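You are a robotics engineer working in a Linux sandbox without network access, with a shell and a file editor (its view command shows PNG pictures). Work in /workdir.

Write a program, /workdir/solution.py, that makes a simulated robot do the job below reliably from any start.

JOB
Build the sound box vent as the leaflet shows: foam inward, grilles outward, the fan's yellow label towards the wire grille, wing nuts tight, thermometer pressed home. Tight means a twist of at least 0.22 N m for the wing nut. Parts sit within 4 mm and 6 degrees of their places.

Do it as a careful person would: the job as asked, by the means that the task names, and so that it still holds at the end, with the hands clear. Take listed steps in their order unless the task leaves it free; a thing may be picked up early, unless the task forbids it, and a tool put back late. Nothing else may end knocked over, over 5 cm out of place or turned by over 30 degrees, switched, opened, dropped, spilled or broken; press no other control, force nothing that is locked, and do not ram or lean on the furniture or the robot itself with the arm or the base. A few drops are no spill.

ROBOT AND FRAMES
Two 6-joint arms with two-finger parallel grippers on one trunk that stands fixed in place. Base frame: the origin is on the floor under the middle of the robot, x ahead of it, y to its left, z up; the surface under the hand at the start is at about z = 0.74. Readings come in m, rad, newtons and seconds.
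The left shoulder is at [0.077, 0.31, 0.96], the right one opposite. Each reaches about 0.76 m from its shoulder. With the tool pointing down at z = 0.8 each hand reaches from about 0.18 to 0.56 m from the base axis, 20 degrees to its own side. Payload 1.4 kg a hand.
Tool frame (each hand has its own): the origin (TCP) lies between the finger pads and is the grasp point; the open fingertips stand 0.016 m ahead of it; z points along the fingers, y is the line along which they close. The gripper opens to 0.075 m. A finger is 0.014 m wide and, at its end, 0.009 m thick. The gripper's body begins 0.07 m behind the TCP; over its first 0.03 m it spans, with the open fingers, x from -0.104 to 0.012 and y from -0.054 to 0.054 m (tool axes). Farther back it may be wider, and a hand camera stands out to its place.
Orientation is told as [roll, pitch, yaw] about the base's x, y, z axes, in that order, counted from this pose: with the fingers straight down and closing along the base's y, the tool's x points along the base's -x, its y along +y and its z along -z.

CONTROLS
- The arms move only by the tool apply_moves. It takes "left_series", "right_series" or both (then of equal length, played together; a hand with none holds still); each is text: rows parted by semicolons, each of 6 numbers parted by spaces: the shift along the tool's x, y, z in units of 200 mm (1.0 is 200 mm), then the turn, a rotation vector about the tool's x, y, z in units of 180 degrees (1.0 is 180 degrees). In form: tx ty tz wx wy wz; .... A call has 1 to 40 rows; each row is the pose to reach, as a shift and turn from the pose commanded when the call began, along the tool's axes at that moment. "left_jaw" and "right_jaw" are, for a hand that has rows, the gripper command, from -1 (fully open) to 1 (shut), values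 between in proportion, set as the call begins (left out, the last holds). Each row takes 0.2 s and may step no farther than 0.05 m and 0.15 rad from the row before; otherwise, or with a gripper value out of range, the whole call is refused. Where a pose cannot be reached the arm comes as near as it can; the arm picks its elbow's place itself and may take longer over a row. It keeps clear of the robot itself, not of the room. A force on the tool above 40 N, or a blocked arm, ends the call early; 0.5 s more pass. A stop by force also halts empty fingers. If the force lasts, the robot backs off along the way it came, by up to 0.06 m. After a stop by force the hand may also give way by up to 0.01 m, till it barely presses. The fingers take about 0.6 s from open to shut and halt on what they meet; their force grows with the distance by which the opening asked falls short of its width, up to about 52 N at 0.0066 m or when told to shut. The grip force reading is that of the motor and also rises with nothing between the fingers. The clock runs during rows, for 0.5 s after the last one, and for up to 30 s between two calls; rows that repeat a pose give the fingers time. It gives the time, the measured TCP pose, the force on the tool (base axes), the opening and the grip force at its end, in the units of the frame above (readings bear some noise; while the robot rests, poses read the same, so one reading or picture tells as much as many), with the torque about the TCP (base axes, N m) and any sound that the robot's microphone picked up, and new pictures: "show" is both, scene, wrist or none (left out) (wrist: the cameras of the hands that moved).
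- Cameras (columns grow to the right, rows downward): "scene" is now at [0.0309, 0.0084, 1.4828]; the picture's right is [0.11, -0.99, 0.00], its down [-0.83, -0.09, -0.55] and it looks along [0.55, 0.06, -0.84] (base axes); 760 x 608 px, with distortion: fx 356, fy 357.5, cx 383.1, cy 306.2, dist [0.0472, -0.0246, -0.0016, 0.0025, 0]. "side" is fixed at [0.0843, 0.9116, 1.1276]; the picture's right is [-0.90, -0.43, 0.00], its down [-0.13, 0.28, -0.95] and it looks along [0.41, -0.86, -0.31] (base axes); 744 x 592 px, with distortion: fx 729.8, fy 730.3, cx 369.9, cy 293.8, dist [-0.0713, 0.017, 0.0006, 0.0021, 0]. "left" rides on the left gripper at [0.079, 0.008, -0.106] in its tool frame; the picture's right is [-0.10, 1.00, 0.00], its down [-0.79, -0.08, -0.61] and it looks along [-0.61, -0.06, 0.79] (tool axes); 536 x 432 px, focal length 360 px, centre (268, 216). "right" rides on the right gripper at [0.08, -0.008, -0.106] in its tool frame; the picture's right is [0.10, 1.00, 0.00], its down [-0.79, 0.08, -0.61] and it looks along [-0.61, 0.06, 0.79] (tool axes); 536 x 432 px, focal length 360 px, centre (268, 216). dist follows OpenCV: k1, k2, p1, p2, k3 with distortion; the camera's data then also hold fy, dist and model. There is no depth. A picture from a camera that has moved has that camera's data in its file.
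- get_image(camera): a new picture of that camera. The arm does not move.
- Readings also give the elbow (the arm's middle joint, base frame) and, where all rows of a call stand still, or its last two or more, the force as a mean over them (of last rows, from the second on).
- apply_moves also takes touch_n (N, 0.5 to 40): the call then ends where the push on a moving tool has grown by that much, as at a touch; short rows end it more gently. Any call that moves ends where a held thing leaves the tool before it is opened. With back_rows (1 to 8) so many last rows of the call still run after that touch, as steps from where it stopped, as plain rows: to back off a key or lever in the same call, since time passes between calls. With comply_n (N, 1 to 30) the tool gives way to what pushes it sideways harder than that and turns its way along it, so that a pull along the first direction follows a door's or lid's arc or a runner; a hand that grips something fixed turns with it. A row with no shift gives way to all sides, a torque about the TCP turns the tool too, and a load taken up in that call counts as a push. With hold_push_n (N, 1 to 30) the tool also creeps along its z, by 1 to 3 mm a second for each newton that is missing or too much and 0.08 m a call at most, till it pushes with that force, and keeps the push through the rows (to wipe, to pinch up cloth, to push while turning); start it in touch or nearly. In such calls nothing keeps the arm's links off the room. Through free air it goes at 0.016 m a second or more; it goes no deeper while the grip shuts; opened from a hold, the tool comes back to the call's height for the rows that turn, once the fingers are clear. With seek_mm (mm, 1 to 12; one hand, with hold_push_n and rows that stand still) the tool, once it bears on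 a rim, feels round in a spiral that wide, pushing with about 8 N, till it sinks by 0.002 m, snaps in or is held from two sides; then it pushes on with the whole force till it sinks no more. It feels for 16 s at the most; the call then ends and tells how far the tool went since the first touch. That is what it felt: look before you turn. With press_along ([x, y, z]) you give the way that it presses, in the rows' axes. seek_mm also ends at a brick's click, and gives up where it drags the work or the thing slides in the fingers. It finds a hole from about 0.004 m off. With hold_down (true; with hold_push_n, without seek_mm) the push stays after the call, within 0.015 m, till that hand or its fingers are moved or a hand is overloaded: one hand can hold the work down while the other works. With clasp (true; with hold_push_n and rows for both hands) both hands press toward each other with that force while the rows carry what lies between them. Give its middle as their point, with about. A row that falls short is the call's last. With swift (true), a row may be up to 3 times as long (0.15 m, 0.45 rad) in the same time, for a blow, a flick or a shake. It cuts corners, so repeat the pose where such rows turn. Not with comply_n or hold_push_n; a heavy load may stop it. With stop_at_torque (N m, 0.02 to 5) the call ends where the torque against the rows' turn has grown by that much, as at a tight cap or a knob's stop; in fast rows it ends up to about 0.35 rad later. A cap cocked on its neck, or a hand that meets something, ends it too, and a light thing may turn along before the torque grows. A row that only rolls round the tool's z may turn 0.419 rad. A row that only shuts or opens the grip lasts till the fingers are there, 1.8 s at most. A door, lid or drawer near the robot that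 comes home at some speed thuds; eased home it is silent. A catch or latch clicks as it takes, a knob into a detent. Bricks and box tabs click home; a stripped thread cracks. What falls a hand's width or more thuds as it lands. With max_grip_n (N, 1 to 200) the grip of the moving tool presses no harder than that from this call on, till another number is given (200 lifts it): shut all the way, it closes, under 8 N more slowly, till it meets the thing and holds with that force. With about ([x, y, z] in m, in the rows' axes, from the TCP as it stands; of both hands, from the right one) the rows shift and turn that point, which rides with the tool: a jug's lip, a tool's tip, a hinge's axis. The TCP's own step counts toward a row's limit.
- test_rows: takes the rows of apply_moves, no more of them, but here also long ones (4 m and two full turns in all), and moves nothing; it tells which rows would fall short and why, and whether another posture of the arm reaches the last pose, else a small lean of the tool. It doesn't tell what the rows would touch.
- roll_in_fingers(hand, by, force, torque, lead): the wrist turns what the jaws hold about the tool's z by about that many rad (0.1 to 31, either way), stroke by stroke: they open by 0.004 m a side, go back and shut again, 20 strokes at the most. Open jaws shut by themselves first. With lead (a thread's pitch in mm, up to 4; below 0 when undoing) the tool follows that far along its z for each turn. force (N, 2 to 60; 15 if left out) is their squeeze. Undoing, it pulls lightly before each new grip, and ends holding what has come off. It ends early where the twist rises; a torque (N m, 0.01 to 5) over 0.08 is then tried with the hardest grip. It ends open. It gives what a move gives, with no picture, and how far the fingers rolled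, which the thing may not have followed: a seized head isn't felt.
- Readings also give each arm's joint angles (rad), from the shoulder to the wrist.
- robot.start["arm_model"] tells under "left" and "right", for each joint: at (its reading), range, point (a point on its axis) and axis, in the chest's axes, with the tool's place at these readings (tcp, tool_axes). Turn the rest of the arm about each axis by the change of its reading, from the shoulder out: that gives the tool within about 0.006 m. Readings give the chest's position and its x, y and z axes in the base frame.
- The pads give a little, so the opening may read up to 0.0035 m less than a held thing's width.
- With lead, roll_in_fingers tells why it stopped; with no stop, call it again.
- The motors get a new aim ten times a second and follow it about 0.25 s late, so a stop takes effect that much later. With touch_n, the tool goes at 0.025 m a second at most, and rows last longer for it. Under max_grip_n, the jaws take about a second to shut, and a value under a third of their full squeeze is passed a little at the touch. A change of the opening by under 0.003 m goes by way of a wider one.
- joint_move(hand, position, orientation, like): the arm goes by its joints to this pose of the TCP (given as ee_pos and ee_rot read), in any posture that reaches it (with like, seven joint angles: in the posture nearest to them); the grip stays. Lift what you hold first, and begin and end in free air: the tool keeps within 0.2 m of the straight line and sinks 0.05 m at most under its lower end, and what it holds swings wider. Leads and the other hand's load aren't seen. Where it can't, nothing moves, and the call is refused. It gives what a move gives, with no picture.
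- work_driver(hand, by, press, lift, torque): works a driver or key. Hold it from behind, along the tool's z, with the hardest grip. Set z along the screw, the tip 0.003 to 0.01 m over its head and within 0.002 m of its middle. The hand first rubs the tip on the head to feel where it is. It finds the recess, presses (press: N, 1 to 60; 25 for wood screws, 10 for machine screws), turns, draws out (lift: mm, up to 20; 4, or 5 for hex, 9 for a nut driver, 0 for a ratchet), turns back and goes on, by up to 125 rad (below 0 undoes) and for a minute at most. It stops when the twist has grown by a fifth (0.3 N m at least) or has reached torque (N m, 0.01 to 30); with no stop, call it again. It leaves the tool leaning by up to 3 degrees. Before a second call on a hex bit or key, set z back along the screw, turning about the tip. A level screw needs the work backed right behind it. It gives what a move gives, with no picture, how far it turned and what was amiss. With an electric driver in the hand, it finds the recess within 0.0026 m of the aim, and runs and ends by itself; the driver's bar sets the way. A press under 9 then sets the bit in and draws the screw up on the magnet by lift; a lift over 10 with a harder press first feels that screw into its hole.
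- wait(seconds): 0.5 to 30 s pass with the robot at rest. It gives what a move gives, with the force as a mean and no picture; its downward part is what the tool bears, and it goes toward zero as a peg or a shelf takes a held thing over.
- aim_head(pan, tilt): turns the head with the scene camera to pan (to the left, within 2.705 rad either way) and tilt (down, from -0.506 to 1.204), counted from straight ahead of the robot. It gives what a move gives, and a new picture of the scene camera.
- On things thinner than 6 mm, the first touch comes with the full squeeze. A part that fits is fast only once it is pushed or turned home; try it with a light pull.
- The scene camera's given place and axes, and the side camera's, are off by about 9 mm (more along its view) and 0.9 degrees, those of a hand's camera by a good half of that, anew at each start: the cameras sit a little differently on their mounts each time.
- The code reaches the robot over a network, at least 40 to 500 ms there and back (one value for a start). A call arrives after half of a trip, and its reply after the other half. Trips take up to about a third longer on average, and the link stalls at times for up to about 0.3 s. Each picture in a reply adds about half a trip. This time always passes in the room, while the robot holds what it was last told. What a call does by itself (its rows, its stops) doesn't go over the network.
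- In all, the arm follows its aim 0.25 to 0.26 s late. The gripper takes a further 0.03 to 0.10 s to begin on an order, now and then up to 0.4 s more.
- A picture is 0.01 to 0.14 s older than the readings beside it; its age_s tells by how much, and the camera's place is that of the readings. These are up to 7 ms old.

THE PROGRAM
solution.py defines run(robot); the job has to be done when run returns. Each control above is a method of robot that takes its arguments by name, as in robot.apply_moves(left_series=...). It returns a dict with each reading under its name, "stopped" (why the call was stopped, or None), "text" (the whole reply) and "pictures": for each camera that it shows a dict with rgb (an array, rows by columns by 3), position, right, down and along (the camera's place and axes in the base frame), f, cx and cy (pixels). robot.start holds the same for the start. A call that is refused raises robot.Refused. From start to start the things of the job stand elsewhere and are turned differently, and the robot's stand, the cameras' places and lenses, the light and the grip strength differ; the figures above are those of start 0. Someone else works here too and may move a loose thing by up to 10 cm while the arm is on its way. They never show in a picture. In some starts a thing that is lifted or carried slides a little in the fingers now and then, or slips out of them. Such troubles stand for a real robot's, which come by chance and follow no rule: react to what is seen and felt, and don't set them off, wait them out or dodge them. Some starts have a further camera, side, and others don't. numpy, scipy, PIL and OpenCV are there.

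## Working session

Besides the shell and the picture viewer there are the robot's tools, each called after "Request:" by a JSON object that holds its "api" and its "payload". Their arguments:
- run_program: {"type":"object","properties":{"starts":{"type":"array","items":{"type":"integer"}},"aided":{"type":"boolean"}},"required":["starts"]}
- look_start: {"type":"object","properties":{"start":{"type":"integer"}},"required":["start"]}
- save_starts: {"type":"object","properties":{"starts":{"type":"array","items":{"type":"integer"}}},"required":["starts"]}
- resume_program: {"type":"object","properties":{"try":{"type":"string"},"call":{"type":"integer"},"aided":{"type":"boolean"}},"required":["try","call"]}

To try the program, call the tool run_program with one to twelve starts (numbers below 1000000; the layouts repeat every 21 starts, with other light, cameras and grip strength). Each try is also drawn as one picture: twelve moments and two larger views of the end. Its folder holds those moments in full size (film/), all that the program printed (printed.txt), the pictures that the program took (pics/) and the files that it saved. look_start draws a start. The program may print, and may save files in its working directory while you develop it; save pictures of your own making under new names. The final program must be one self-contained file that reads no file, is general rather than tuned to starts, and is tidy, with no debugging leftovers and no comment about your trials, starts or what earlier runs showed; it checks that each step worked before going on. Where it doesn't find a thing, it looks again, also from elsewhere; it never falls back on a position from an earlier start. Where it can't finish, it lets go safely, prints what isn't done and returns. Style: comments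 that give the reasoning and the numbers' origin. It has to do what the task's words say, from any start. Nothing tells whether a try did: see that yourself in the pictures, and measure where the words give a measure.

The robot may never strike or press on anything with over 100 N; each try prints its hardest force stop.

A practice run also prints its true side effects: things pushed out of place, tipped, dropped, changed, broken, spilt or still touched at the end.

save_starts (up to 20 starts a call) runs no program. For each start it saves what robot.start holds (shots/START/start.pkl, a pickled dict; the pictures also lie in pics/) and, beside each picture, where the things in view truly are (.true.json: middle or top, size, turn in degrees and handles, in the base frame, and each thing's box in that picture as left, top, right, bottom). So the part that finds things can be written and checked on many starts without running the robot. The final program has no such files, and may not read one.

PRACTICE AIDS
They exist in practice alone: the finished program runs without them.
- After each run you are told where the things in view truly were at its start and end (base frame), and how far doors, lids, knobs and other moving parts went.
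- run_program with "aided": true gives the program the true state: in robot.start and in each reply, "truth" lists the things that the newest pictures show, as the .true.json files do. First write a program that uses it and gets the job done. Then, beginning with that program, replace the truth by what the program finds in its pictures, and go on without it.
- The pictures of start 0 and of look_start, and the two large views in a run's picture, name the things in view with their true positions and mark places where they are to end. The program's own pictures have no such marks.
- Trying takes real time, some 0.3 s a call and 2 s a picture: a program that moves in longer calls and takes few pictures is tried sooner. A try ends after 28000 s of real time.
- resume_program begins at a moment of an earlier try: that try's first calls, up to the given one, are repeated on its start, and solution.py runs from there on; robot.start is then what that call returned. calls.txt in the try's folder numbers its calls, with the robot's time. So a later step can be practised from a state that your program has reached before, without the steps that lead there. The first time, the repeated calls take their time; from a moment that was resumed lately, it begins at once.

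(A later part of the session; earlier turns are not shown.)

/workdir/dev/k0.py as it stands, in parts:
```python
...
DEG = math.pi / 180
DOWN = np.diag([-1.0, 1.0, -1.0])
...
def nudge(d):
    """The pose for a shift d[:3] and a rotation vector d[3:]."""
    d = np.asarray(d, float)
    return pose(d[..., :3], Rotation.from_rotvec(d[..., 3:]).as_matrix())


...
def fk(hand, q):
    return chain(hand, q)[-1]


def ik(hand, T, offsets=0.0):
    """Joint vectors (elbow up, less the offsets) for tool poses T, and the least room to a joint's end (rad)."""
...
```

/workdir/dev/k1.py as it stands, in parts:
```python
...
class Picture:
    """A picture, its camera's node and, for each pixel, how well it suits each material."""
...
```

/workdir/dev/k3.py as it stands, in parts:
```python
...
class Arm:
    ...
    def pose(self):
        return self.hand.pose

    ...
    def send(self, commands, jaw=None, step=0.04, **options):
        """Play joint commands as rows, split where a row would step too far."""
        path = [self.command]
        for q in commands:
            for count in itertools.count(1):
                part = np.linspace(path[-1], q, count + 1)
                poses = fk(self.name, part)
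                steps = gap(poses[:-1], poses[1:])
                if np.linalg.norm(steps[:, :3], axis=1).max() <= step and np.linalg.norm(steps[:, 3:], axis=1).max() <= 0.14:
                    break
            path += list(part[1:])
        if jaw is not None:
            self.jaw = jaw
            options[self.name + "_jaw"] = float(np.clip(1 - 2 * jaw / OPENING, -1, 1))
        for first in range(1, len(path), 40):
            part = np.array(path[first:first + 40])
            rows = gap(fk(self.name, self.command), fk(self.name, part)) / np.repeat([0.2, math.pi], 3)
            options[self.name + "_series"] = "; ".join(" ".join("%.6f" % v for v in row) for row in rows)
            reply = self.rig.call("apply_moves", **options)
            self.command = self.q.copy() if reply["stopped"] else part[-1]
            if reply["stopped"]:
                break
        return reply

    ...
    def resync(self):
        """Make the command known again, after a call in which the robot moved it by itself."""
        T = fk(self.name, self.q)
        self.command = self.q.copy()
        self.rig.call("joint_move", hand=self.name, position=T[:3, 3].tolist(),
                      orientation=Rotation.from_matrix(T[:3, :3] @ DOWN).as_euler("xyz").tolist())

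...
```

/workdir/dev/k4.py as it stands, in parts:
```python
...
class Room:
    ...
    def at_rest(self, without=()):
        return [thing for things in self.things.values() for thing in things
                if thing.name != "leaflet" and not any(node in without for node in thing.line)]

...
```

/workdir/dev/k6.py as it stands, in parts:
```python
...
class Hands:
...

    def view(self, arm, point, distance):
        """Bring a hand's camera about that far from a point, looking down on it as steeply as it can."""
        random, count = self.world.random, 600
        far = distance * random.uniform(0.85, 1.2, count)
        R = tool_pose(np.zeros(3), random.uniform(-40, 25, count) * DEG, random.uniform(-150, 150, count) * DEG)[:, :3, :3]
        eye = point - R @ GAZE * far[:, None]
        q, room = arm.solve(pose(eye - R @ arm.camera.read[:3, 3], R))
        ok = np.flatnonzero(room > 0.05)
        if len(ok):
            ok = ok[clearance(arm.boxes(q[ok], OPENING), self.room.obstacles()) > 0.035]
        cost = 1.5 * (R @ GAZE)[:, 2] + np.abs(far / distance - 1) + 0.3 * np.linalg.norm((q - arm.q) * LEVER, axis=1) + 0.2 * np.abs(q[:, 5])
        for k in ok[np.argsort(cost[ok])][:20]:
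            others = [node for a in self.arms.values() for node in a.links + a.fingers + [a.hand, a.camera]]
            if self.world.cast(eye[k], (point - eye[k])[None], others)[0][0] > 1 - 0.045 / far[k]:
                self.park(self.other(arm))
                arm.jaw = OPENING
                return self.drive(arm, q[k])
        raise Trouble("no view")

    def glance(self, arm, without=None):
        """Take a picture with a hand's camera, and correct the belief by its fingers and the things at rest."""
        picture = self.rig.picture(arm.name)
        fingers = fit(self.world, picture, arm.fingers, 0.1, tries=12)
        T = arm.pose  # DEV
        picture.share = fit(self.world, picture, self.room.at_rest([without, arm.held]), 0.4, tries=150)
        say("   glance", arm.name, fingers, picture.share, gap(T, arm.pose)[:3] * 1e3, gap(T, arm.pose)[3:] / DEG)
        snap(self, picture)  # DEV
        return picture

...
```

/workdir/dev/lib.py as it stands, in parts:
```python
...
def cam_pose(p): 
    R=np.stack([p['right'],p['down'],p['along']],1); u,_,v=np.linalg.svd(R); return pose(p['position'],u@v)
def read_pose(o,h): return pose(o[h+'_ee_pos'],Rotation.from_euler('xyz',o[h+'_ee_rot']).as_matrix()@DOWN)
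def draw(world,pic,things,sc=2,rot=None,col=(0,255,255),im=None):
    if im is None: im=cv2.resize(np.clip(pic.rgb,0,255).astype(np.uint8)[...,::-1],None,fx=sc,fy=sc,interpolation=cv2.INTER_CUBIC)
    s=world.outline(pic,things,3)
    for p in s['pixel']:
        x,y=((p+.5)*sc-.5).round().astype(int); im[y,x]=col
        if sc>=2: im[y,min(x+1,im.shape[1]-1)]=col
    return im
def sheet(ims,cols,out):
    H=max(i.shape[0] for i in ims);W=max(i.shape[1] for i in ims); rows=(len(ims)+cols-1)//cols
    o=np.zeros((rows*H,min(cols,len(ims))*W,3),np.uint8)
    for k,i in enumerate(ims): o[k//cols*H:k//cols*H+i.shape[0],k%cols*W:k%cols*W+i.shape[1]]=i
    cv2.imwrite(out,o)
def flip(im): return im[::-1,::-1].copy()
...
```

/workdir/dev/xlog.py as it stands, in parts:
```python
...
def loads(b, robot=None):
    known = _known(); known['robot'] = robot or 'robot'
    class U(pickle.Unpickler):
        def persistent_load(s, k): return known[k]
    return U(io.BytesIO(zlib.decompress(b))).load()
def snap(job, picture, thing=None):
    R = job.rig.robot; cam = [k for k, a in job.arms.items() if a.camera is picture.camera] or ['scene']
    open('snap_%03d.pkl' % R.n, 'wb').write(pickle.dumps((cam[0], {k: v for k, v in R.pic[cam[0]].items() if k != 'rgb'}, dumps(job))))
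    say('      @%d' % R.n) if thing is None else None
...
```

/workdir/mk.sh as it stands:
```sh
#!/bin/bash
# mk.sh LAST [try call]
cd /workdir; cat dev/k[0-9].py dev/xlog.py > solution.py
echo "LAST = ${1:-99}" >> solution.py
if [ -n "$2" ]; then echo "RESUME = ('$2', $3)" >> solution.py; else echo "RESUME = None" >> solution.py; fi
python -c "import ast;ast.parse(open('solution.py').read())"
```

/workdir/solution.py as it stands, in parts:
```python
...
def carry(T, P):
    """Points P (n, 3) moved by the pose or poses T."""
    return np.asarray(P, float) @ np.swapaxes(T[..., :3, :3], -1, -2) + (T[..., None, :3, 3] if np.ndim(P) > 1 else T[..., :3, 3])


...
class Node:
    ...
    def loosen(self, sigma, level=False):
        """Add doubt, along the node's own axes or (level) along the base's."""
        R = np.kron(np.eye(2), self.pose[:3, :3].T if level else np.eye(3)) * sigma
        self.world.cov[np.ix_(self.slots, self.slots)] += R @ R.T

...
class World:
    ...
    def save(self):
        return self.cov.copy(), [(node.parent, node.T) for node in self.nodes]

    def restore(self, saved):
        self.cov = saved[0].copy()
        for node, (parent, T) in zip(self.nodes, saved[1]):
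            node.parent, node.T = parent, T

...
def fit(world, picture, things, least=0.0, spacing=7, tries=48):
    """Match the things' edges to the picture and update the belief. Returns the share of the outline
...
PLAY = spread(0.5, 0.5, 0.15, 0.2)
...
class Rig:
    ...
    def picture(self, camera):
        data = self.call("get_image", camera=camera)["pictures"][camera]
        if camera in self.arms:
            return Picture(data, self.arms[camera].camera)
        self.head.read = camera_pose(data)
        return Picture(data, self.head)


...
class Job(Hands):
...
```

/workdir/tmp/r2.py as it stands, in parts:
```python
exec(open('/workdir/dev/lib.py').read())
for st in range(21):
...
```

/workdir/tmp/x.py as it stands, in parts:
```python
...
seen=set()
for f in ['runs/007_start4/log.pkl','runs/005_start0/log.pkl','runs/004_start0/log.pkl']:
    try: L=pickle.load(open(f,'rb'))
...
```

Request:
{"api": "run_program", "payload": {"starts": [47], "aided": true}}

```text
start 47: the program ran to its end; ended at 130 s after 62 calls; force stops 0; side effects: sv baffle0 is still touched; picture: runs/009_start47/film.png
truly, at the start (base frame, m): vent floor middle [0.433, -0.01, 0.807], turned -86.0 degrees; side wall middle [0.567, 0.387, 0.797], turned 1.0 degrees; side wall middle [0.568, 0.332, 0.797], turned 1.0 degrees; foam baffle middle [0.378, 0.477, 0.788], turned -40.0 degrees; foam baffle middle [0.568, 0.272, 0.797], turned 1.0 degrees; foam baffle middle [0.645, 0.472, 0.788], turned 84.0 degrees; louvre panel middle [0.451, 0.212, 0.797], turned 1.0 degrees; wire grille panel middle [0.687, 0.214, 0.797], turned 1.0 degrees; blue dust filter middle [0.569, 0.215, 0.797], turned 1.0 degrees; cooling fan middle [0.523, -0.412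, 0.818], turned 86.0 degrees; vent lid middle [0.661, 0.007, 0.755], turned -87.0 degrees; rubber buffer middle [0.376, -0.272, 0.782], turned -91.0 degrees; rubber buffer middle [0.375, -0.327, 0.782], turned -91.0 degrees; rubber buffer middle [0.374, -0.382, 0.782], turned -91.0 degrees; rubber buffer middle [0.373, -0.437, 0.782], turned -91.0 degrees; wing nut middle [0.436, -0.273, 0.787], turned -1.0 degrees
truly, at the end (base frame, m): vent floor middle [0.388, -0.01, 0.807], turned -90.0 degrees; side wall middle [0.567, 0.387, 0.797], turned 1.0 degrees; side wall middle [0.568, 0.332, 0.797], turned 1.0 degrees; foam baffle middle [0.379, 0.478, 0.802], turned -40.0 degrees; foam baffle middle [0.407, -0.056, 0.806], turned 1.0 degrees; foam baffle middle [0.645, 0.472, 0.788], turned 84.0 degrees; louvre panel middle [0.451, 0.212, 0.797], turned 1.0 degrees; wire grille panel middle [0.687, 0.214, 0.797], turned 1.0 degrees; blue dust filter middle [0.569, 0.215, 0.797], turned 1.0 degrees; cooling fan middle [0.523, -0.412, 0.818], turned 86.0 degrees; vent lid middle [0.661, 0.007, 0.755], turned -87.0 degrees; rubber buffer middle [0.376, -0.272, 0.782], turned -91.0 degrees; rubber buffer middle [0.375, -0.327, 0.782], turned -91.0 degrees; rubber buffer middle [0.374, -0.382, 0.782], turned -91.0 degrees; rubber buffer middle [0.373, -0.437, 0.782], turned -91.0 degrees; wing nut middle [0.436, -0.273, 0.787], turned -1.0 degrees
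```

```bash
cd /workdir; cat runs/009_start47/out.txt | cut -c1-260
```

```text
== step 0  call 0 cpu 0.72
rack 1.78 (0.29 25818.48 12001.01) (1.78 0.47 0.95 0.35)
leaflet 2.37 (0.82 10617.43 13659.13) (2.37 0.63 0.07 0.09)
tray 2.59 (0.58 17304.08 8411.53) (1.98 2.59 1.31 1.41 0.42 0.38 0.50 0.29 1.16 1.37 1.45 1.98 1.21)
floor 3.35 (0.80 16771.64 7715.32) (3.34 2.80 0.78 0.80 2.78 0.87 0.59 1.61 3.35 0.39 2.80)
lid 3.17 (0.73 10802.97 4864.80) (3.12 3.03 3.14 0.64 3.03 1.85 0.59 3.17 1.95 1.14 3.07)
fan 2.56 (0.78 1144.40 933.53) (2.86 2.11 2.85 2.85 2.85 2.11)
baffle 2.17 (0.66 920.14 580.51) (2.29 2.28 2.35 2.47 1.27)
baffle 2.06 (0.52 1495.87 924.51) (2.36 2.36 2.34 1.25 0.53)
baffle 1.04 (0.55 101.88 536.21) (-0.13 1.34 -0.12 0.31 0.14)
== step 1  call 4 cpu 10.82
   route 0.025 1
   glance right 0.46 0.76 [1.1 -1.8 1.2] [-1.6 1.1 4.0]
      @6
   route 0.025 1
   glance right 0.62 0.72 [-2.0 -1.3 -1.6] [-0.4 -0.3 0.1]
      @8
   route 0.025 1
   route 0.025 1
   glance left 0.38 0.81 [-1.1 5.6 0.8] [-0.9 0.6 1.4]
      @11
   route 0.025 1
   glance left 0.35 0.63 [-0.5 -2.4 -3.2] [0.6 -0.2 -0.6]
      @13
== step 2  call 13 cpu 15.52
  plan floor ((right [0.0 -74.0 9.0] [0.0 0.0 -1.0] 1)) 2.59 4
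   route 0.025 1
   route 0.025 2
   glance right 0.41 0.72 [1.2 -0.4 0.7] [0.1 0.3 -0.3]
      @16
   confirm floor 0.72 82807.54 0.90 [-0.0 -0.0 0.0] [-0.1 -0.0 -0.0]
     miss [1.1 4.0 7.5] [-0.7 0.2 0.8]
     miss [0.0 -2.0 -2.3] [0.5 -0.1 0.1]
     miss [-3.6 -3.9 -1.4] [0.6 -0.7 0.3]
     miss [-1.6 -2.3 -1.2] [0.5 -0.1 -0.2]
   width 0.0225 0.0221
   grip off [0.7 -0.2 0.3] [0.0 0.3 -0.2]
   route 0.025 1
   glance right 0.57 0.75 [1.5 1.2 0.6] [-0.1 0.6 0.2]
      @28
   truth floor [388.0 -10.0 807.0] -90.00 0 belief off [-0.4 2.1 -0.5]
== step 3 (baffle 2) call 28 cpu 17.38
  plan baffle ((left [0.0 0.0 75.0] [0.3 0.0 -1.0] 1)) 2.56 2
   route 0.025 1
   route 0.025 1
   glance left 0.30 0.64 [-0.8 -1.8 -1.6] [0.3 -0.1 -0.4]
      @31
   confirm baffle 0.70 9049.98 0.89 [-1.0 0.2 -0.2] [0.1 0.2 0.0]
     miss [1.7 2.3 9.7] [-0.8 -0.4 -0.1]
     miss [-8.0 -0.2 -3.9] [0.2 -1.5 -0.1]
     miss [-0.3 -0.6 0.1] [0.1 -0.1 -0.4]
   width 0.0198 0.021
   grip off [-1.1 1.0 0.3] [-0.2 -0.2 0.5]
   route 0.007 2
   glance left 0.33 0 [0.0 0.0 0.0] [0.0 0.0 0.0]
      @38
   confirm baffle 0.64 13763.78 0.93 [-0.0 -0.1 -1.0] [-0.1 0.7 0.1]
     miss [-1.2 -2.8 7.1] [0.1 -1.6 -0.8]
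     miss [4.3 1.2 4.3] [-0.2 0.5 0.5]
   glance left 0.34 0 [0.0 0.0 0.0] [0.0 0.0 0.0]
      @41
   confirm baffle 0.62 13776.43 0.93 [-0.3 -0.1 -0.0] [-0.1 0.3 0.0]
     miss [1.5 1.5 -0.1] [-0.4 0.1 0.0]
     miss [2.4 1.3 0.6] [-0.3 0.1 0.3]
     miss [2.4 1.1 0.8] [-0.4 0.4 0.3]
     miss [1.4 1.1 0.0] [-0.3 0.3 -0.0]
     miss [1.3 1.2 -0.0] [-0.2 0.4 0.1]
   truth baffle [405.0 -55.0 806.0] 0 1 belief off [-3.4 -2.0 2.6]
   down 0.01144 [1.9 -1.9 11.4] [-0.4 -0.5 -0.1] [2.1 -2.5 11.4]
   seek (t: 111.6 left joints allow a turn about the tool's z of: [2.967, -1.222] the left tool went since the first touch: [0.0009, 0.0005, 0.0002])
   down 0.01189 [3.2 -2.5 11.9] [-1.3 -0.9 0.4] [1.2 -1.2 9.7]
   glance left 0.32 0 [0.0 0.0 0.0] [0.0 0.0 0.0]
      @53
   confirm baffle 0.36 8477.46 0.85 [-0.3 -0.6 0.1] [0.8 -0.4 -0.1]
   truth baffle [407.0 -56.0 806.0] 1.00 0 belief off [-6.9 -0.7 -9.4]
== step 4 (baffle 1) call 53 cpu 26.40
  plan baffle ((left [0.0 0.0 75.0] [0.0 0.0 -1.0] 2)) 2.45 3
   route 0.025 2
   glance left 0.45 0.62 [-0.7 0.7 -0.6] [0.5 -0.2 0.0]
      @55
   confirm baffle 0.55 8217.10 0.81 [1.1 2.3 0.2] [-0.2 -0.0 1.7]
     miss [3.0 -4.3 9.6] [-0.3 0.3 -0.9]
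     miss [-3.0 2.5 0.3] [-0.5 -0.7 -0.2]
     miss [-3.2 2.4 -3.6] [-0.6 -0.7 -0.3]
     miss [1.1 0.1 -1.0] [0.0 0.2 -0.3]
   width 0.0199 0.021
   grip off [0.7 -0.3 -2.9] [0.0 0.1 -0.5]
Traceback (most recent call last):
  File "solution.py", line 1474, in run
    step()
    ~~~~^^
  File "solution.py", line 1410, in panel
    self.bring(thing, self.seats(kind, k, kind in ("baffle", "filter")), self.wall_slots)
    ~~~~~~~~~~^^^^^^^^^^^^^^^^^^^^^^^^^^^^^^^^^^^^^^^^^^^^^^^^^^^^^^^^^^^^^^^^^^^^^^^^^^^
  File "solution.py", line 1365, in bring
    self.put(arm, thing, seat)
    ~~~~~~~~^^^^^^^^^^^^^^^^^^
  File "solution.py", line 1336, in put
    self.travel(arm, aim(height))
    ~~~~~~~~~~~^^^^^^^^^^^^^^^^^^
  File "solution.py", line 1240, in travel
    self.drive(arm, goal)
    ~~~~~~~~~~^^^^^^^^^^^
  File "solution.py", line 1227, in drive
    raise Trouble("no free way")
<run_path>.Trouble: no free way
```

```bash
cd /workdir; export OMP_NUM_THREADS=1 OPENBLAS_NUM_THREADS=1
cat >> dev/lib.py <<'E'
_say=say
exec(open('/workdir/dev/xlog.py').read()); 
def say(*a): print(*map(_f,a))
def snap(*a): pass
def rundir(r): return glob.glob('/workdir/runs/%s*'%r)[0]
def load_snap(r,n):
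    d=rundir(r); cam,data,b=pickle.load(open(f'{d}/snap_{n:03d}.pkl','rb')); job=loads(b)
    data['rgb']=cv2.imread(f'{d}/pics/{n:03d}_{cam}.png')[...,::-1].copy()
    return job,Picture(data,job.arms[cam].camera if cam in job.arms else job.rig.head),job.arms.get(cam)
def load_state(r,n): return loads(pickle.load(open(f'{rundir(r)}/state_{n:03d}.pkl','rb'))[1])
E
cat > dev/see.py <<'E'
# see.py run scale cols n[:x0,y0,x1,y1] ...  overlays of snapshots
exec(open('/workdir/dev/lib.py').read())
ims=[];sc=float(sys.argv[2])
for a in sys.argv[4:]:
    p=a.split(':'); r=sys.argv[1]
    if '/' in p[0]: r,p[0]=p[0].split('/')
    job,pic,arm=load_snap(r,int(p[0])); im=draw(job.world,pic,job.room.at_rest()+(arm.fingers if arm else []),sc)
    if arm: im=flip(im)
    if len(p)>1: x0,y0,x1,y1=[int(int(v)*sc) for v in p[1].split(',')]; im=im[y0:y1,x0:x1].copy()
    cv2.putText(im,p[0],(4,16),0,.6,(0,0,255),2); ims.append(im)
sheet(ims,int(sys.argv[3]),'/workdir/tmp/a.png')
E
python dev/see.py 009 1.5 2 31 38 41 53
cat > tmp/fr.py <<'E'
exec(open('/workdir/dev/lib.py').read())
L=pickle.load(open(rundir(sys.argv[1])+'/log.pkl','rb')); h=sys.argv[2]
cmd=None;last=None
st=sorted(glob.glob(rundir(sys.argv[1])+'/state_*'))[0]; job=loads(pickle.load(open(st,'rb'))[1]); cmd=fk(h,job.arms[h].command); last=job.arms[h].q
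for n,name,k,o in L:
    if h+'_ee_pos' not in o: continue
    q=ik(h,read_pose(o,h))[0]
    if name=='apply_moves' and h+'_series' in k:
        c0=ik(h,cmd)[0]
        r=np.array(k[h+'_series'].split(';')[-1].split(),float)*np.repeat([.2,math.pi],3); cmd=cmd@nudge(r); c=ik(h,cmd)[0]
        if int(sys.argv[3])<=n<=int(sys.argv[4]): print(n,k[h+'_series'].count(';')+1,'dc',((c-c0)/DEG).round(2),'dq',((q-last)/DEG).round(2),'c-q',((c-q)/DEG).round(2))
        if o['stopped']: cmd=fk(h,q)
    elif name=='joint_move' and k['hand']==h: cmd=pose(k['position'],Rotation.from_euler('xyz',k['orientation']).as_matrix()@DOWN)
    last=q
E
python tmp/fr.py 009 left 29 62
```

```text
30 16 dc [-45.45  52.01 -42.46 -21.9    1.65  17.32] dq [-45.14  49.83 -40.48 -21.26   1.25  16.9 ] c-q [-0.08  1.51 -1.47 -0.61  0.77  0.85]
32 1 dc [-0.   -2.39  4.75 -2.56  0.73  0.02] dq [-0.07  0.06  3.27 -2.12  0.85  0.09] c-q [-0.01 -0.94  0.01 -1.04  0.65  0.78]
33 1 dc [ 0.45 -0.   -2.29 -0.22 -1.42  0.06] dq [ 0.16 -0.03 -2.16 -0.64 -0.18  0.17] c-q [ 0.28 -0.91 -0.11 -0.62 -0.59  0.67]
34 4 dc [-0.44  3.5   7.44 -6.86  1.29 -1.74] dq [-0.12  1.27  6.67 -6.56  0.11 -0.41] c-q [-0.04  1.31  0.65 -0.92  0.59 -0.67]
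35 2 dc [0. 0. 0. 0. 0. 0.] dq [ 0.01  0.09 -0.14 -0.23  0.1  -0.13] c-q [-0.05  1.22  0.8  -0.69  0.49 -0.54]
36 2 dc [-0.   -3.03 -5.35  5.73 -0.   -0.  ] dq [ 0.04 -0.25 -4.37  4.22 -0.04 -0.21] c-q [-0.09 -1.56 -0.18  0.82  0.53 -0.33]
37 17 dc [-43.58   0.6    4.17   4.45  10.53  43.89] dq [-43.58  -2.54   4.27   4.72   9.84  42.11] c-q [-0.09  1.57 -0.28  0.56  1.22  1.45]
39 1 dc [-0.3  -3.04  2.32 -4.31  0.96  0.51] dq [-0.23 -0.22  0.8  -2.27  1.39  1.17] c-q [-0.16 -1.25  1.24 -1.49  0.79  0.79]
40 1 dc [-0.05  2.82  0.42 -0.42 -1.66 -2.1 ] dq [-0.1   0.15  1.32 -1.44 -0.22 -0.39] c-q [-0.11  1.42  0.34 -0.47 -0.66 -0.93]
42 1 dc [-0.08 -2.87  0.45  1.21  1.74  1.92] dq [ 0.06  0.02 -0.27  0.24  0.08  0.16] c-q [-0.24 -1.47  1.06  0.5   1.    0.83]
43 1 dc [-0.09 -0.14  0.42 -1.45  0.09 -1.83] dq [-0.03 -0.36  0.63 -0.51  0.09 -0.03] c-q [-0.31 -1.25  0.86 -0.43  1.   -0.97]
44 1 dc [-0.07  2.85  0.    1.38 -0.    0.  ] dq [-0.08  0.18 -0.1   0.12  0.03 -0.15] c-q [-0.3   1.41  0.96  0.82  0.97 -0.82]
45 1 dc [-0.    0.    0.01  0.21  0.    1.79] dq [-0.05 -0.07  0.15 -0.12  0.13  0.2 ] c-q [-0.25  1.48  0.82  1.15  0.84  0.77]
46 1 dc [-0.   -0.02  0.    0.29 -1.6  -1.81] dq [ 0.01 -0.09  0.21 -0.16 -0.2  -0.18] c-q [-0.26  1.56  0.61  1.6  -0.56 -0.86]
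47 4 dc [-0.    0.79  1.93 -4.24  1.63  1.76] dq [-0.03 -0.03  0.23 -0.35  0.18  0.04] c-q [-0.23  2.37  2.31 -2.29  0.89  0.85]
48 2 dc [0. 0. 0. 0. 0. 0.] dq [ 0.21 -1.1   1.97 -1.75 -0.24  0.37] c-q [-0.44  3.47  0.34 -0.54  1.12  0.48]
50 1 dc [0. 0. 0. 0. 0. 0.] dq [-0.02 -0.01 -0.03  0.04  0.    0.02] c-q [-0.07  0.07  0.12 -0.09 -0.   -0.13]
51 2 dc [0. 0. 0. 0. 0. 0.] dq [ 0.02 -0.01 -0.01  0.01 -0.   -0.02] c-q [-0.09  0.07  0.13 -0.11  0.   -0.11]
52 4 dc [-0.   -2.54 -8.13 10.36  0.    0.  ] dq [ 0.13 -0.64 -7.11  9.3  -0.09 -0.15] c-q [-0.22 -1.83 -0.89  0.96  0.1   0.04]
54 23 dc [  70.48  -19.99   39.59   -7.53  -12.9  -111.97] dq [  69.92  -20.09   37.49   -6.05  -12.01 -110.04] c-q [ 0.34 -1.73  1.21 -0.52 -0.79 -1.9 ]
56 1 dc [-0.   -0.31  2.77 -2.72  2.17  3.57] dq [ 0.09 -0.35  2.94 -1.91  0.69  0.59] c-q [ 0.25 -1.69  1.04 -1.33  0.68  1.08]
57 1 dc [-0.6   3.26 -1.9  -0.34 -1.83  0.16] dq [-0.25  0.16  0.17 -1.41 -0.58  0.66] c-q [-0.1   1.41 -1.03 -0.27 -0.56  0.57]
58 3 dc [ 0.64  3.17  5.43 -6.46  1.46 -2.33] dq [ 0.35  3.55  3.71 -6.09  0.4  -0.87] c-q [ 0.19  1.03  0.69 -0.64  0.5  -0.88]
59 1 dc [-0.46 -3.12 -2.06  0.   -1.48  1.98] dq [-0.22 -0.36 -0.26 -0.36 -0.52  0.17] c-q [-0.05 -1.72 -1.11 -0.28 -0.45  0.93]
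60 1 dc [ 0.39 -0.   -0.13  1.7   1.18  0.15] dq [ 0.15 -0.22 -0.41  0.76  0.14  0.42] c-q [ 0.2  -1.5  -0.83  0.66  0.6   0.66]
61 2 dc [0. 0. 0. 0. 0. 0.] dq [ 0.04 -0.12 -0.01  0.15  0.06  0.24] c-q [ 0.16 -1.39 -0.82  0.51  0.54  0.42]
62 1 dc [-0.   -1.51 -1.25  2.63  0.   -0.  ] dq [-0.04 -1.28 -1.29  2.26  0.03  0.04] c-q [ 0.19 -1.61 -0.78  0.88  0.51  0.38][ WARN:0@0.411] global loadsave.cpp:275 findDecoder imread_('/workdir/runs/009_start47/pics/031_left.png'): can't open/read file: check file path/integrity
Traceback (most recent call last):
  File "/workdir/dev/see.py", line 7, in <module>
    job,pic,arm=load_snap(r,int(p[0])); im=draw(job.world,pic,job.room.at_rest()+(arm.fingers if arm else []),sc)
                ~~~~~~~~~^^^^^^^^^^^^^
  File "<string>", line 68, in load_snap
TypeError: 'NoneType' object is not subscriptable
```

View /workdir/tmp/a.png

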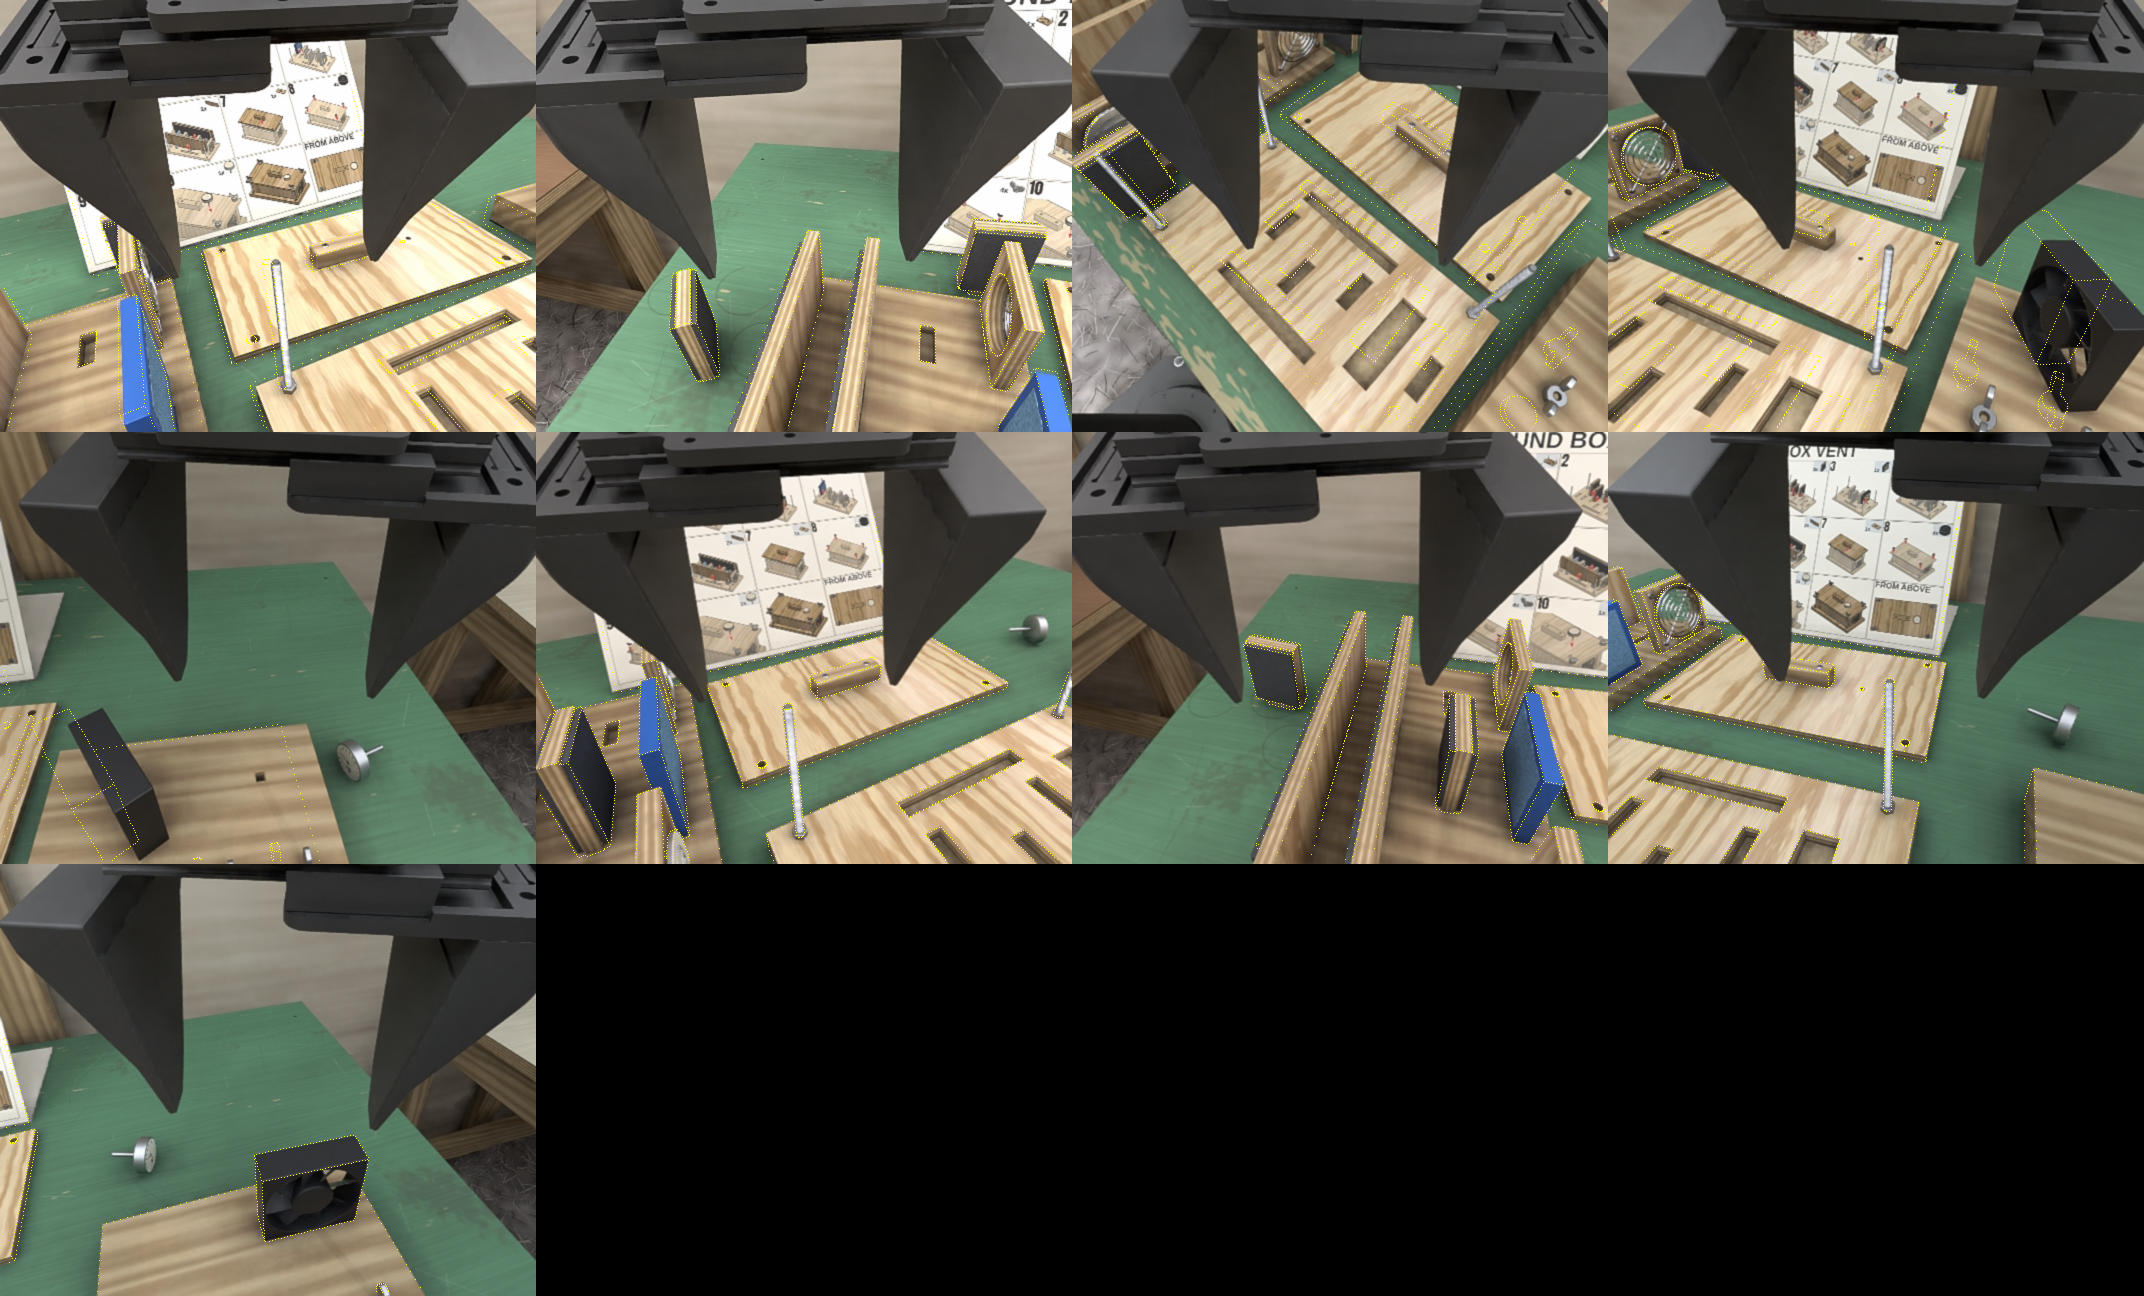

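```bash
cd /workdir; export OMP_NUM_THREADS=1 OPENBLAS_NUM_THREADS=1; ls runs/009_start47/pics/*.png | xargs -n1 basename | tr '\n' ' '; ls runs/009_start47/ | tr '\n' ' '; sed -n '1,8p;28,32p' runs/009_start47/calls.txt; du -sh runs/009_start47
```

```text
000_left.png 000_right.png 000_scene.png 000_side.png 003_scene.png 004_scene.png 007_right.png 009_right.png 013_left.png 016_left.png 021_right.png 035_right.png 039_left.png 048_left.png 051_left.png 065_left.png 068_left.png calls.txt film film.png log.pkl out.txt pics printed.txt snap_006.pkl snap_008.pkl snap_011.pkl snap_013.pkl snap_016.pkl snap_028.pkl snap_031.pkl snap_038.pkl snap_041.pkl snap_053.pkl snap_055.pkl solution.py state_000.pkl state_004.pkl state_013.pkl state_028.pkl state_053.pkl 1 1.6 s apply_moves
2 4.3 s apply_moves
3 5.4 s aim_head
4 5.6 s get_image
5 20.3 s apply_moves
6 20.4 s get_image
7 24.7 s apply_moves
8 24.8 s get_image
28 60.4 s get_image
29 66.0 s apply_moves
30 69.8 s apply_moves
31 69.9 s get_image
32 71.5 s apply_moves
21M	runs/009_start47
```

```bash
cd /workdir; export OMP_NUM_THREADS=1 OPENBLAS_NUM_THREADS=1
python - <<'E'
p='/workdir/dev/xlog.py'; s=open(p).read()
s=s.replace("{k: v for k, v in R.pic[cam[0]].items() if k != 'rgb'}","{k: cv2.imencode('.png', v)[1] if k == 'rgb' else v for k, v in R.pic[cam[0]].items()}")
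open(p,'w').write(s)
p='/workdir/dev/lib.py'; s=open(p).read()
s=s.replace("""    data['rgb']=cv2.imread(f'{d}/pics/{n:03d}_{cam}.png')[...,::-1].copy()
""","""    if 'rgb' in data: data['rgb']=cv2.imdecode(data['rgb'],1)
    else: data['rgb']=cv2.imread(sorted(glob.glob(f'{d}/pics/*.png'))[6+sorted(glob.glob(f'{d}/snap*')).index(f'{d}/snap_{n:03d}.pkl')])[...,::-1].copy()
""")
open(p,'w').write(s)
E
python dev/see.py 009 1.5 2 31 38 41 53
```

```text
(no output)
```

View /workdir/tmp/a.png

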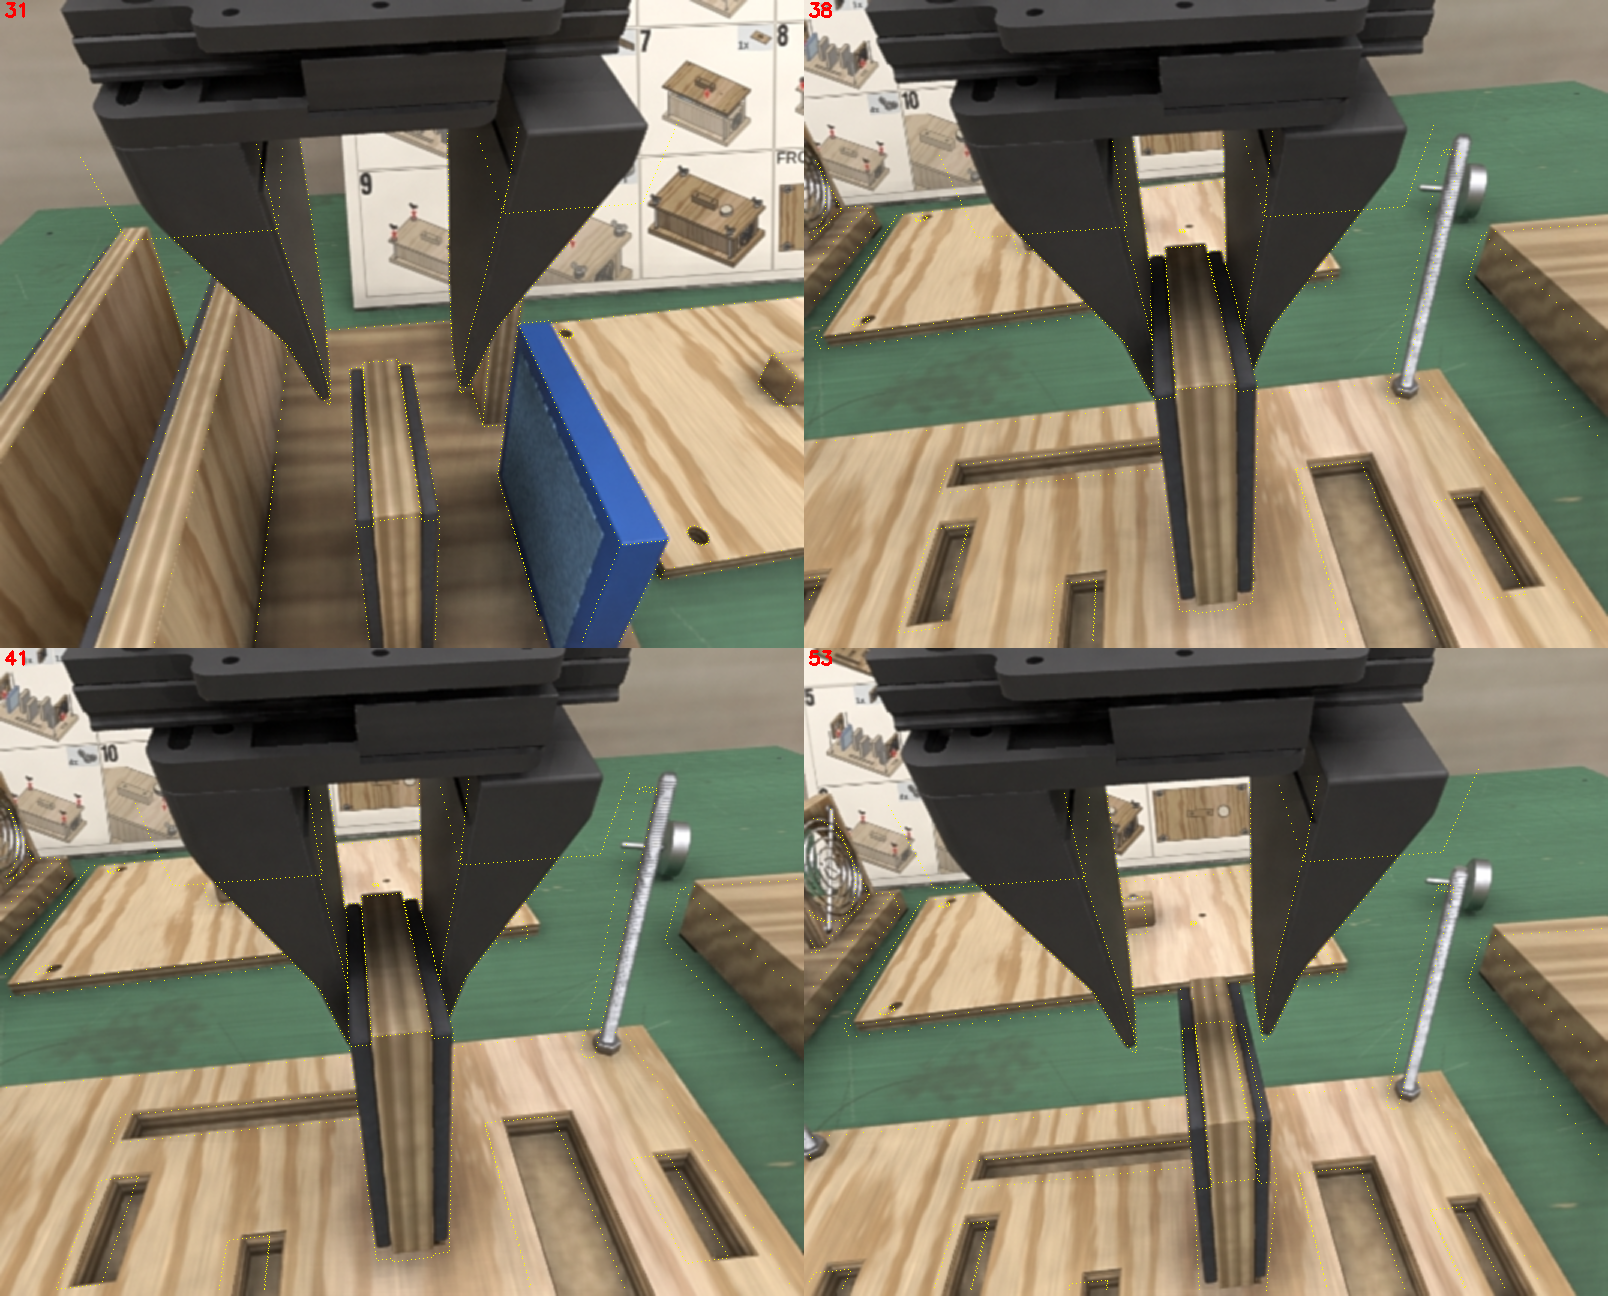

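```bash
cd /workdir; export OMP_NUM_THREADS=1 OPENBLAS_NUM_THREADS=1
python - <<'E'
p='/workdir/dev/k6.py'; s=open(p).read()
s=s.replace("def view(self, arm, point, distance):","def view(self, arm, point, distance, variety=0.0):")
s=s.replace("+ 0.2 * np.abs(q[:, 5])\n","+ 0.2 * np.abs(q[:, 5])\n        cost += variety * random.normal(size=count)\n")
s=s.replace('''        picture.share = fit(self.world, picture, self.room.at_rest([without, arm.held]), 0.4, tries=150)
''','''        things, saved = self.room.at_rest([without, arm.held]), self.world.save()
        picture.share = fit(self.world, picture, things, 0.5, tries=150)
        if picture.share < 0.5:
            arm.hand.loosen(8 * PLAY)
            say("   loosened after", picture.share)
            picture.share = fit(self.world, picture, things, 0.45, tries=200)
            if picture.share < 0.45:
                self.world.restore(saved)
''')
open(p,'w').write(s)
E
cat > dev/e6.py <<'E'
def _tour(self):
    th = self.room.things
    for name, kinds in (("left", ["filter", "louvre", "grille", "wall", "baffle", "lid", "floor"]), ("right", ["buffer", "nut", "fan", "lid", "floor"])):
        arm = self.arms[name]
        for kind in kinds:
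            for k in range(5 if kind in ("baffle", "fan") else 3):
                t = th[kind][k % len(th[kind])]
                try:
                    self.view(arm, carry(t.pose, t.shape.centre), {"buffer": .19, "nut": .19, "fan": .22}.get(kind, .26), 1.0)
                    arm.hand.loosen(2 * PLAY); self.glance(arm)
                except Trouble as e: say(kind, e)
Job.steps = lambda self: [self.survey, self.calibrate, lambda: _tour(self)]
E
./mk.sh 6; cat dev/e6.py >> solution.py
```

```text
(no output)
```

Request:
{"api": "run_program", "payload": {"starts": [47,42], "aided": true}}

```text
start 47: the program ran to its end; ended at 176 s after 94 calls; force stops 0; side effects: none; picture: runs/010_start47/film.png
truly, at the start (base frame, m): vent floor middle [0.433, -0.01, 0.807], turned -86.0 degrees; side wall middle [0.567, 0.387, 0.797], turned 1.0 degrees; side wall middle [0.568, 0.332, 0.797], turned 1.0 degrees; foam baffle middle [0.378, 0.477, 0.788], turned -40.0 degrees; foam baffle middle [0.568, 0.272, 0.797], turned 1.0 degrees; foam baffle middle [0.645, 0.472, 0.788], turned 84.0 degrees; louvre panel middle [0.451, 0.212, 0.797], turned 1.0 degrees; wire grille panel middle [0.687, 0.214, 0.797], turned 1.0 degrees; blue dust filter middle [0.569, 0.215, 0.797], turned 1.0 degrees; cooling fan middle [0.523, -0.412, 0.818], turned 86.0 degrees; vent lid middle [0.661, 0.007, 0.755], turned -87.0 degrees; rubber buffer middle [0.376, -0.272, 0.782], turned -91.0 degrees; rubber buffer middle [0.375, -0.327, 0.782], turned -91.0 degrees; rubber buffer middle [0.374, -0.382, 0.782], turned -91.0 degrees; rubber buffer middle [0.373, -0.437, 0.782], turned -91.0 degrees; wing nut middle [0.436, -0.273, 0.787], turned -1.0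 degrees
truly, at the end (base frame, m): vent floor middle [0.433, -0.01, 0.807], turned -86.0 degrees; side wall middle [0.567, 0.387, 0.797], turned 1.0 degrees; side wall middle [0.568, 0.332, 0.797], turned 1.0 degrees; foam baffle middle [0.378, 0.477, 0.788], turned -40.0 degrees; foam baffle middle [0.568, 0.272, 0.797], turned 1.0 degrees; foam baffle middle [0.645, 0.472, 0.788], turned 84.0 degrees; louvre panel middle [0.451, 0.212, 0.797], turned 1.0 degrees; wire grille panel middle [0.687, 0.214, 0.797], turned 1.0 degrees; blue dust filter middle [0.569, 0.215, 0.797], turned 1.0 degrees; cooling fan middle [0.523, -0.412, 0.818], turned 86.0 degrees; vent lid middle [0.661, 0.007, 0.755], turned -87.0 degrees; rubber buffer middle [0.376, -0.272, 0.782], turned -91.0 degrees; rubber buffer middle [0.375, -0.327, 0.782], turned -91.0 degrees; rubber buffer middle [0.374, -0.382, 0.782], turned -91.0 degrees; rubber buffer middle [0.373, -0.437, 0.782], turned -91.0 degrees; wing nut middle [0.436, -0.273, 0.787], turned -1.0 degrees

start 42: the program ran to its end; ended at 172 s after 94 calls; force stops 0; side effects: none; picture: runs/010_start42/film.png
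truly, at the start (base frame, m): vent floor middle [0.369, -0.012, 0.807], turned -93.0 degrees; side wall middle [0.454, 0.385, 0.797], turned 1.0 degrees; side wall middle [0.455, 0.33, 0.797], turned 1.0 degrees; foam baffle middle [0.35, 0.269, 0.797], turned 1.0 degrees; foam baffle middle [0.703, 0.308, 0.788], turned 3.0 degrees; foam baffle middle [0.416, 0.515, 0.788], turned -68.0 degrees; louvre panel middle [0.338, 0.21, 0.797], turned 1.0 degrees; wire grille panel middle [0.574, 0.212, 0.797], turned 1.0 degrees; blue dust filter middle [0.456, 0.213, 0.797], turned 1.0 degrees; cooling fan middle [0.611, -0.365, 0.818], turned 33.0 degrees; vent lid middle [0.605, -0.003, 0.755], turned 92.0 degrees; rubber buffer middle [0.444, -0.245, 0.782], turned -86.0 degrees; rubber buffer middle [0.447, -0.3, 0.782], turned -86.0 degrees; rubber buffer middle [0.451, -0.355, 0.782], turned -86.0 degrees; rubber buffer middle [0.454, -0.41, 0.782], turned -86.0 degrees; wing nut middle [0.504, -0.241, 0.787], turned 4.0 degrees
truly, at the end (base frame, m): vent floor middle [0.369, -0.012, 0.807], turned -93.0 degrees; side wall middle [0.454, 0.385, 0.797], turned 1.0 degrees; side wall middle [0.455, 0.33, 0.797], turned 1.0 degrees; foam baffle middle [0.35, 0.269, 0.797], turned 1.0 degrees; foam baffle middle [0.703, 0.308, 0.788], turned 3.0 degrees; foam baffle middle [0.416, 0.515, 0.788], turned -68.0 degrees; louvre panel middle [0.338, 0.21, 0.797], turned 1.0 degrees; wire grille panel middle [0.574, 0.212, 0.797], turned 1.0 degrees; blue dust filter middle [0.456, 0.213, 0.797], turned 1.0 degrees; cooling fan middle [0.611, -0.365, 0.818], turned 33.0 degrees; vent lid middle [0.605, -0.003, 0.755], turned 92.0 degrees; rubber buffer middle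 [0.444, -0.245, 0.782], turned -86.0 degrees; rubber buffer middle [0.447, -0.3, 0.782], turned -86.0 degrees; rubber buffer middle [0.451, -0.355, 0.782], turned -86.0 degrees; rubber buffer middle [0.454, -0.41, 0.782], turned -86.0 degrees; wing nut middle [0.504, -0.241, 0.787], turned 4.0 degrees
```

```bash
cd /workdir; export OMP_NUM_THREADS=1 OPENBLAS_NUM_THREADS=1; for s in 47 42; do grep -v route runs/010_start$s/out.txt | awk '/glance/{printf "%s ", $4} /@/{printf "%s| ", $1} /loos/{printf "L "} /view|way|Trace/{printf "%s ", $0}'; echo; done; python dev/see.py 010_start47 1 4 15 17 21 23 27 29 33 39 41 43 49 51
```

```text
0.73 @6| 0.72 @8| 0.81 @11| 0.61 @13| 0.61 @15| 0.68 @17| 0.59 @19| 0.64 @21| 0.60 @23| 0.58 @25| L 0.49 @27| 0.64 @29| 0.69 @31| L 0.46 @33| 0.51 @35| L 0.46 @37| L 0.47 @39| 0.59 @41| 0.66 @43| 0.57 @45| 0.54 @47| 0.72 @49| 0.83 @51| L 0.86 @53| 0.81 @55| 0.77 @57| 0.72 @59| 0.67 @62| 0.69 @64| 0.62 @66| 0.65 @68| 0.69 @70| 0.61 @72| 0.80 @74| 0.73 @76| 0.67 @78| 0.66 @80| 0.70 @82| 0.70 @84| 0.72 @86| 0.70 @88| 0.73 @90| 0.77 @92| 0.76 @94| 
0.85 @6| 0.72 @8| 0.85 @11| 0.70 @13| 0.68 @15| 0.59 @17| 0.72 @19| 0.67 @21| 0.72 @23| 0.69 @25| 0.68 @27| 0.64 @29| 0.64 @31| 0.58 @33| L 0.48 @35| 0.60 @37| 0.60 @39| 0.55 @41| 0.52 @43| 0.62 @45| 0.53 @47| 0.76 @49| 0.83 @51| 0.79 @53| 0.77 @55| 0.82 @57| 0.79 @59| 0.58 @62| 0.54 @64| 0.57 @66| 0.61 @68| 0.61 @70| 0.64 @72| 0.59 @74| 0.77 @76| L 0.00839 @78| 0.77 @80| 0.73 @82| 0.77 @84| 0.73 @86| 0.64 @88| 0.78 @90| 0.79 @92| 0.81 @94| 
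```

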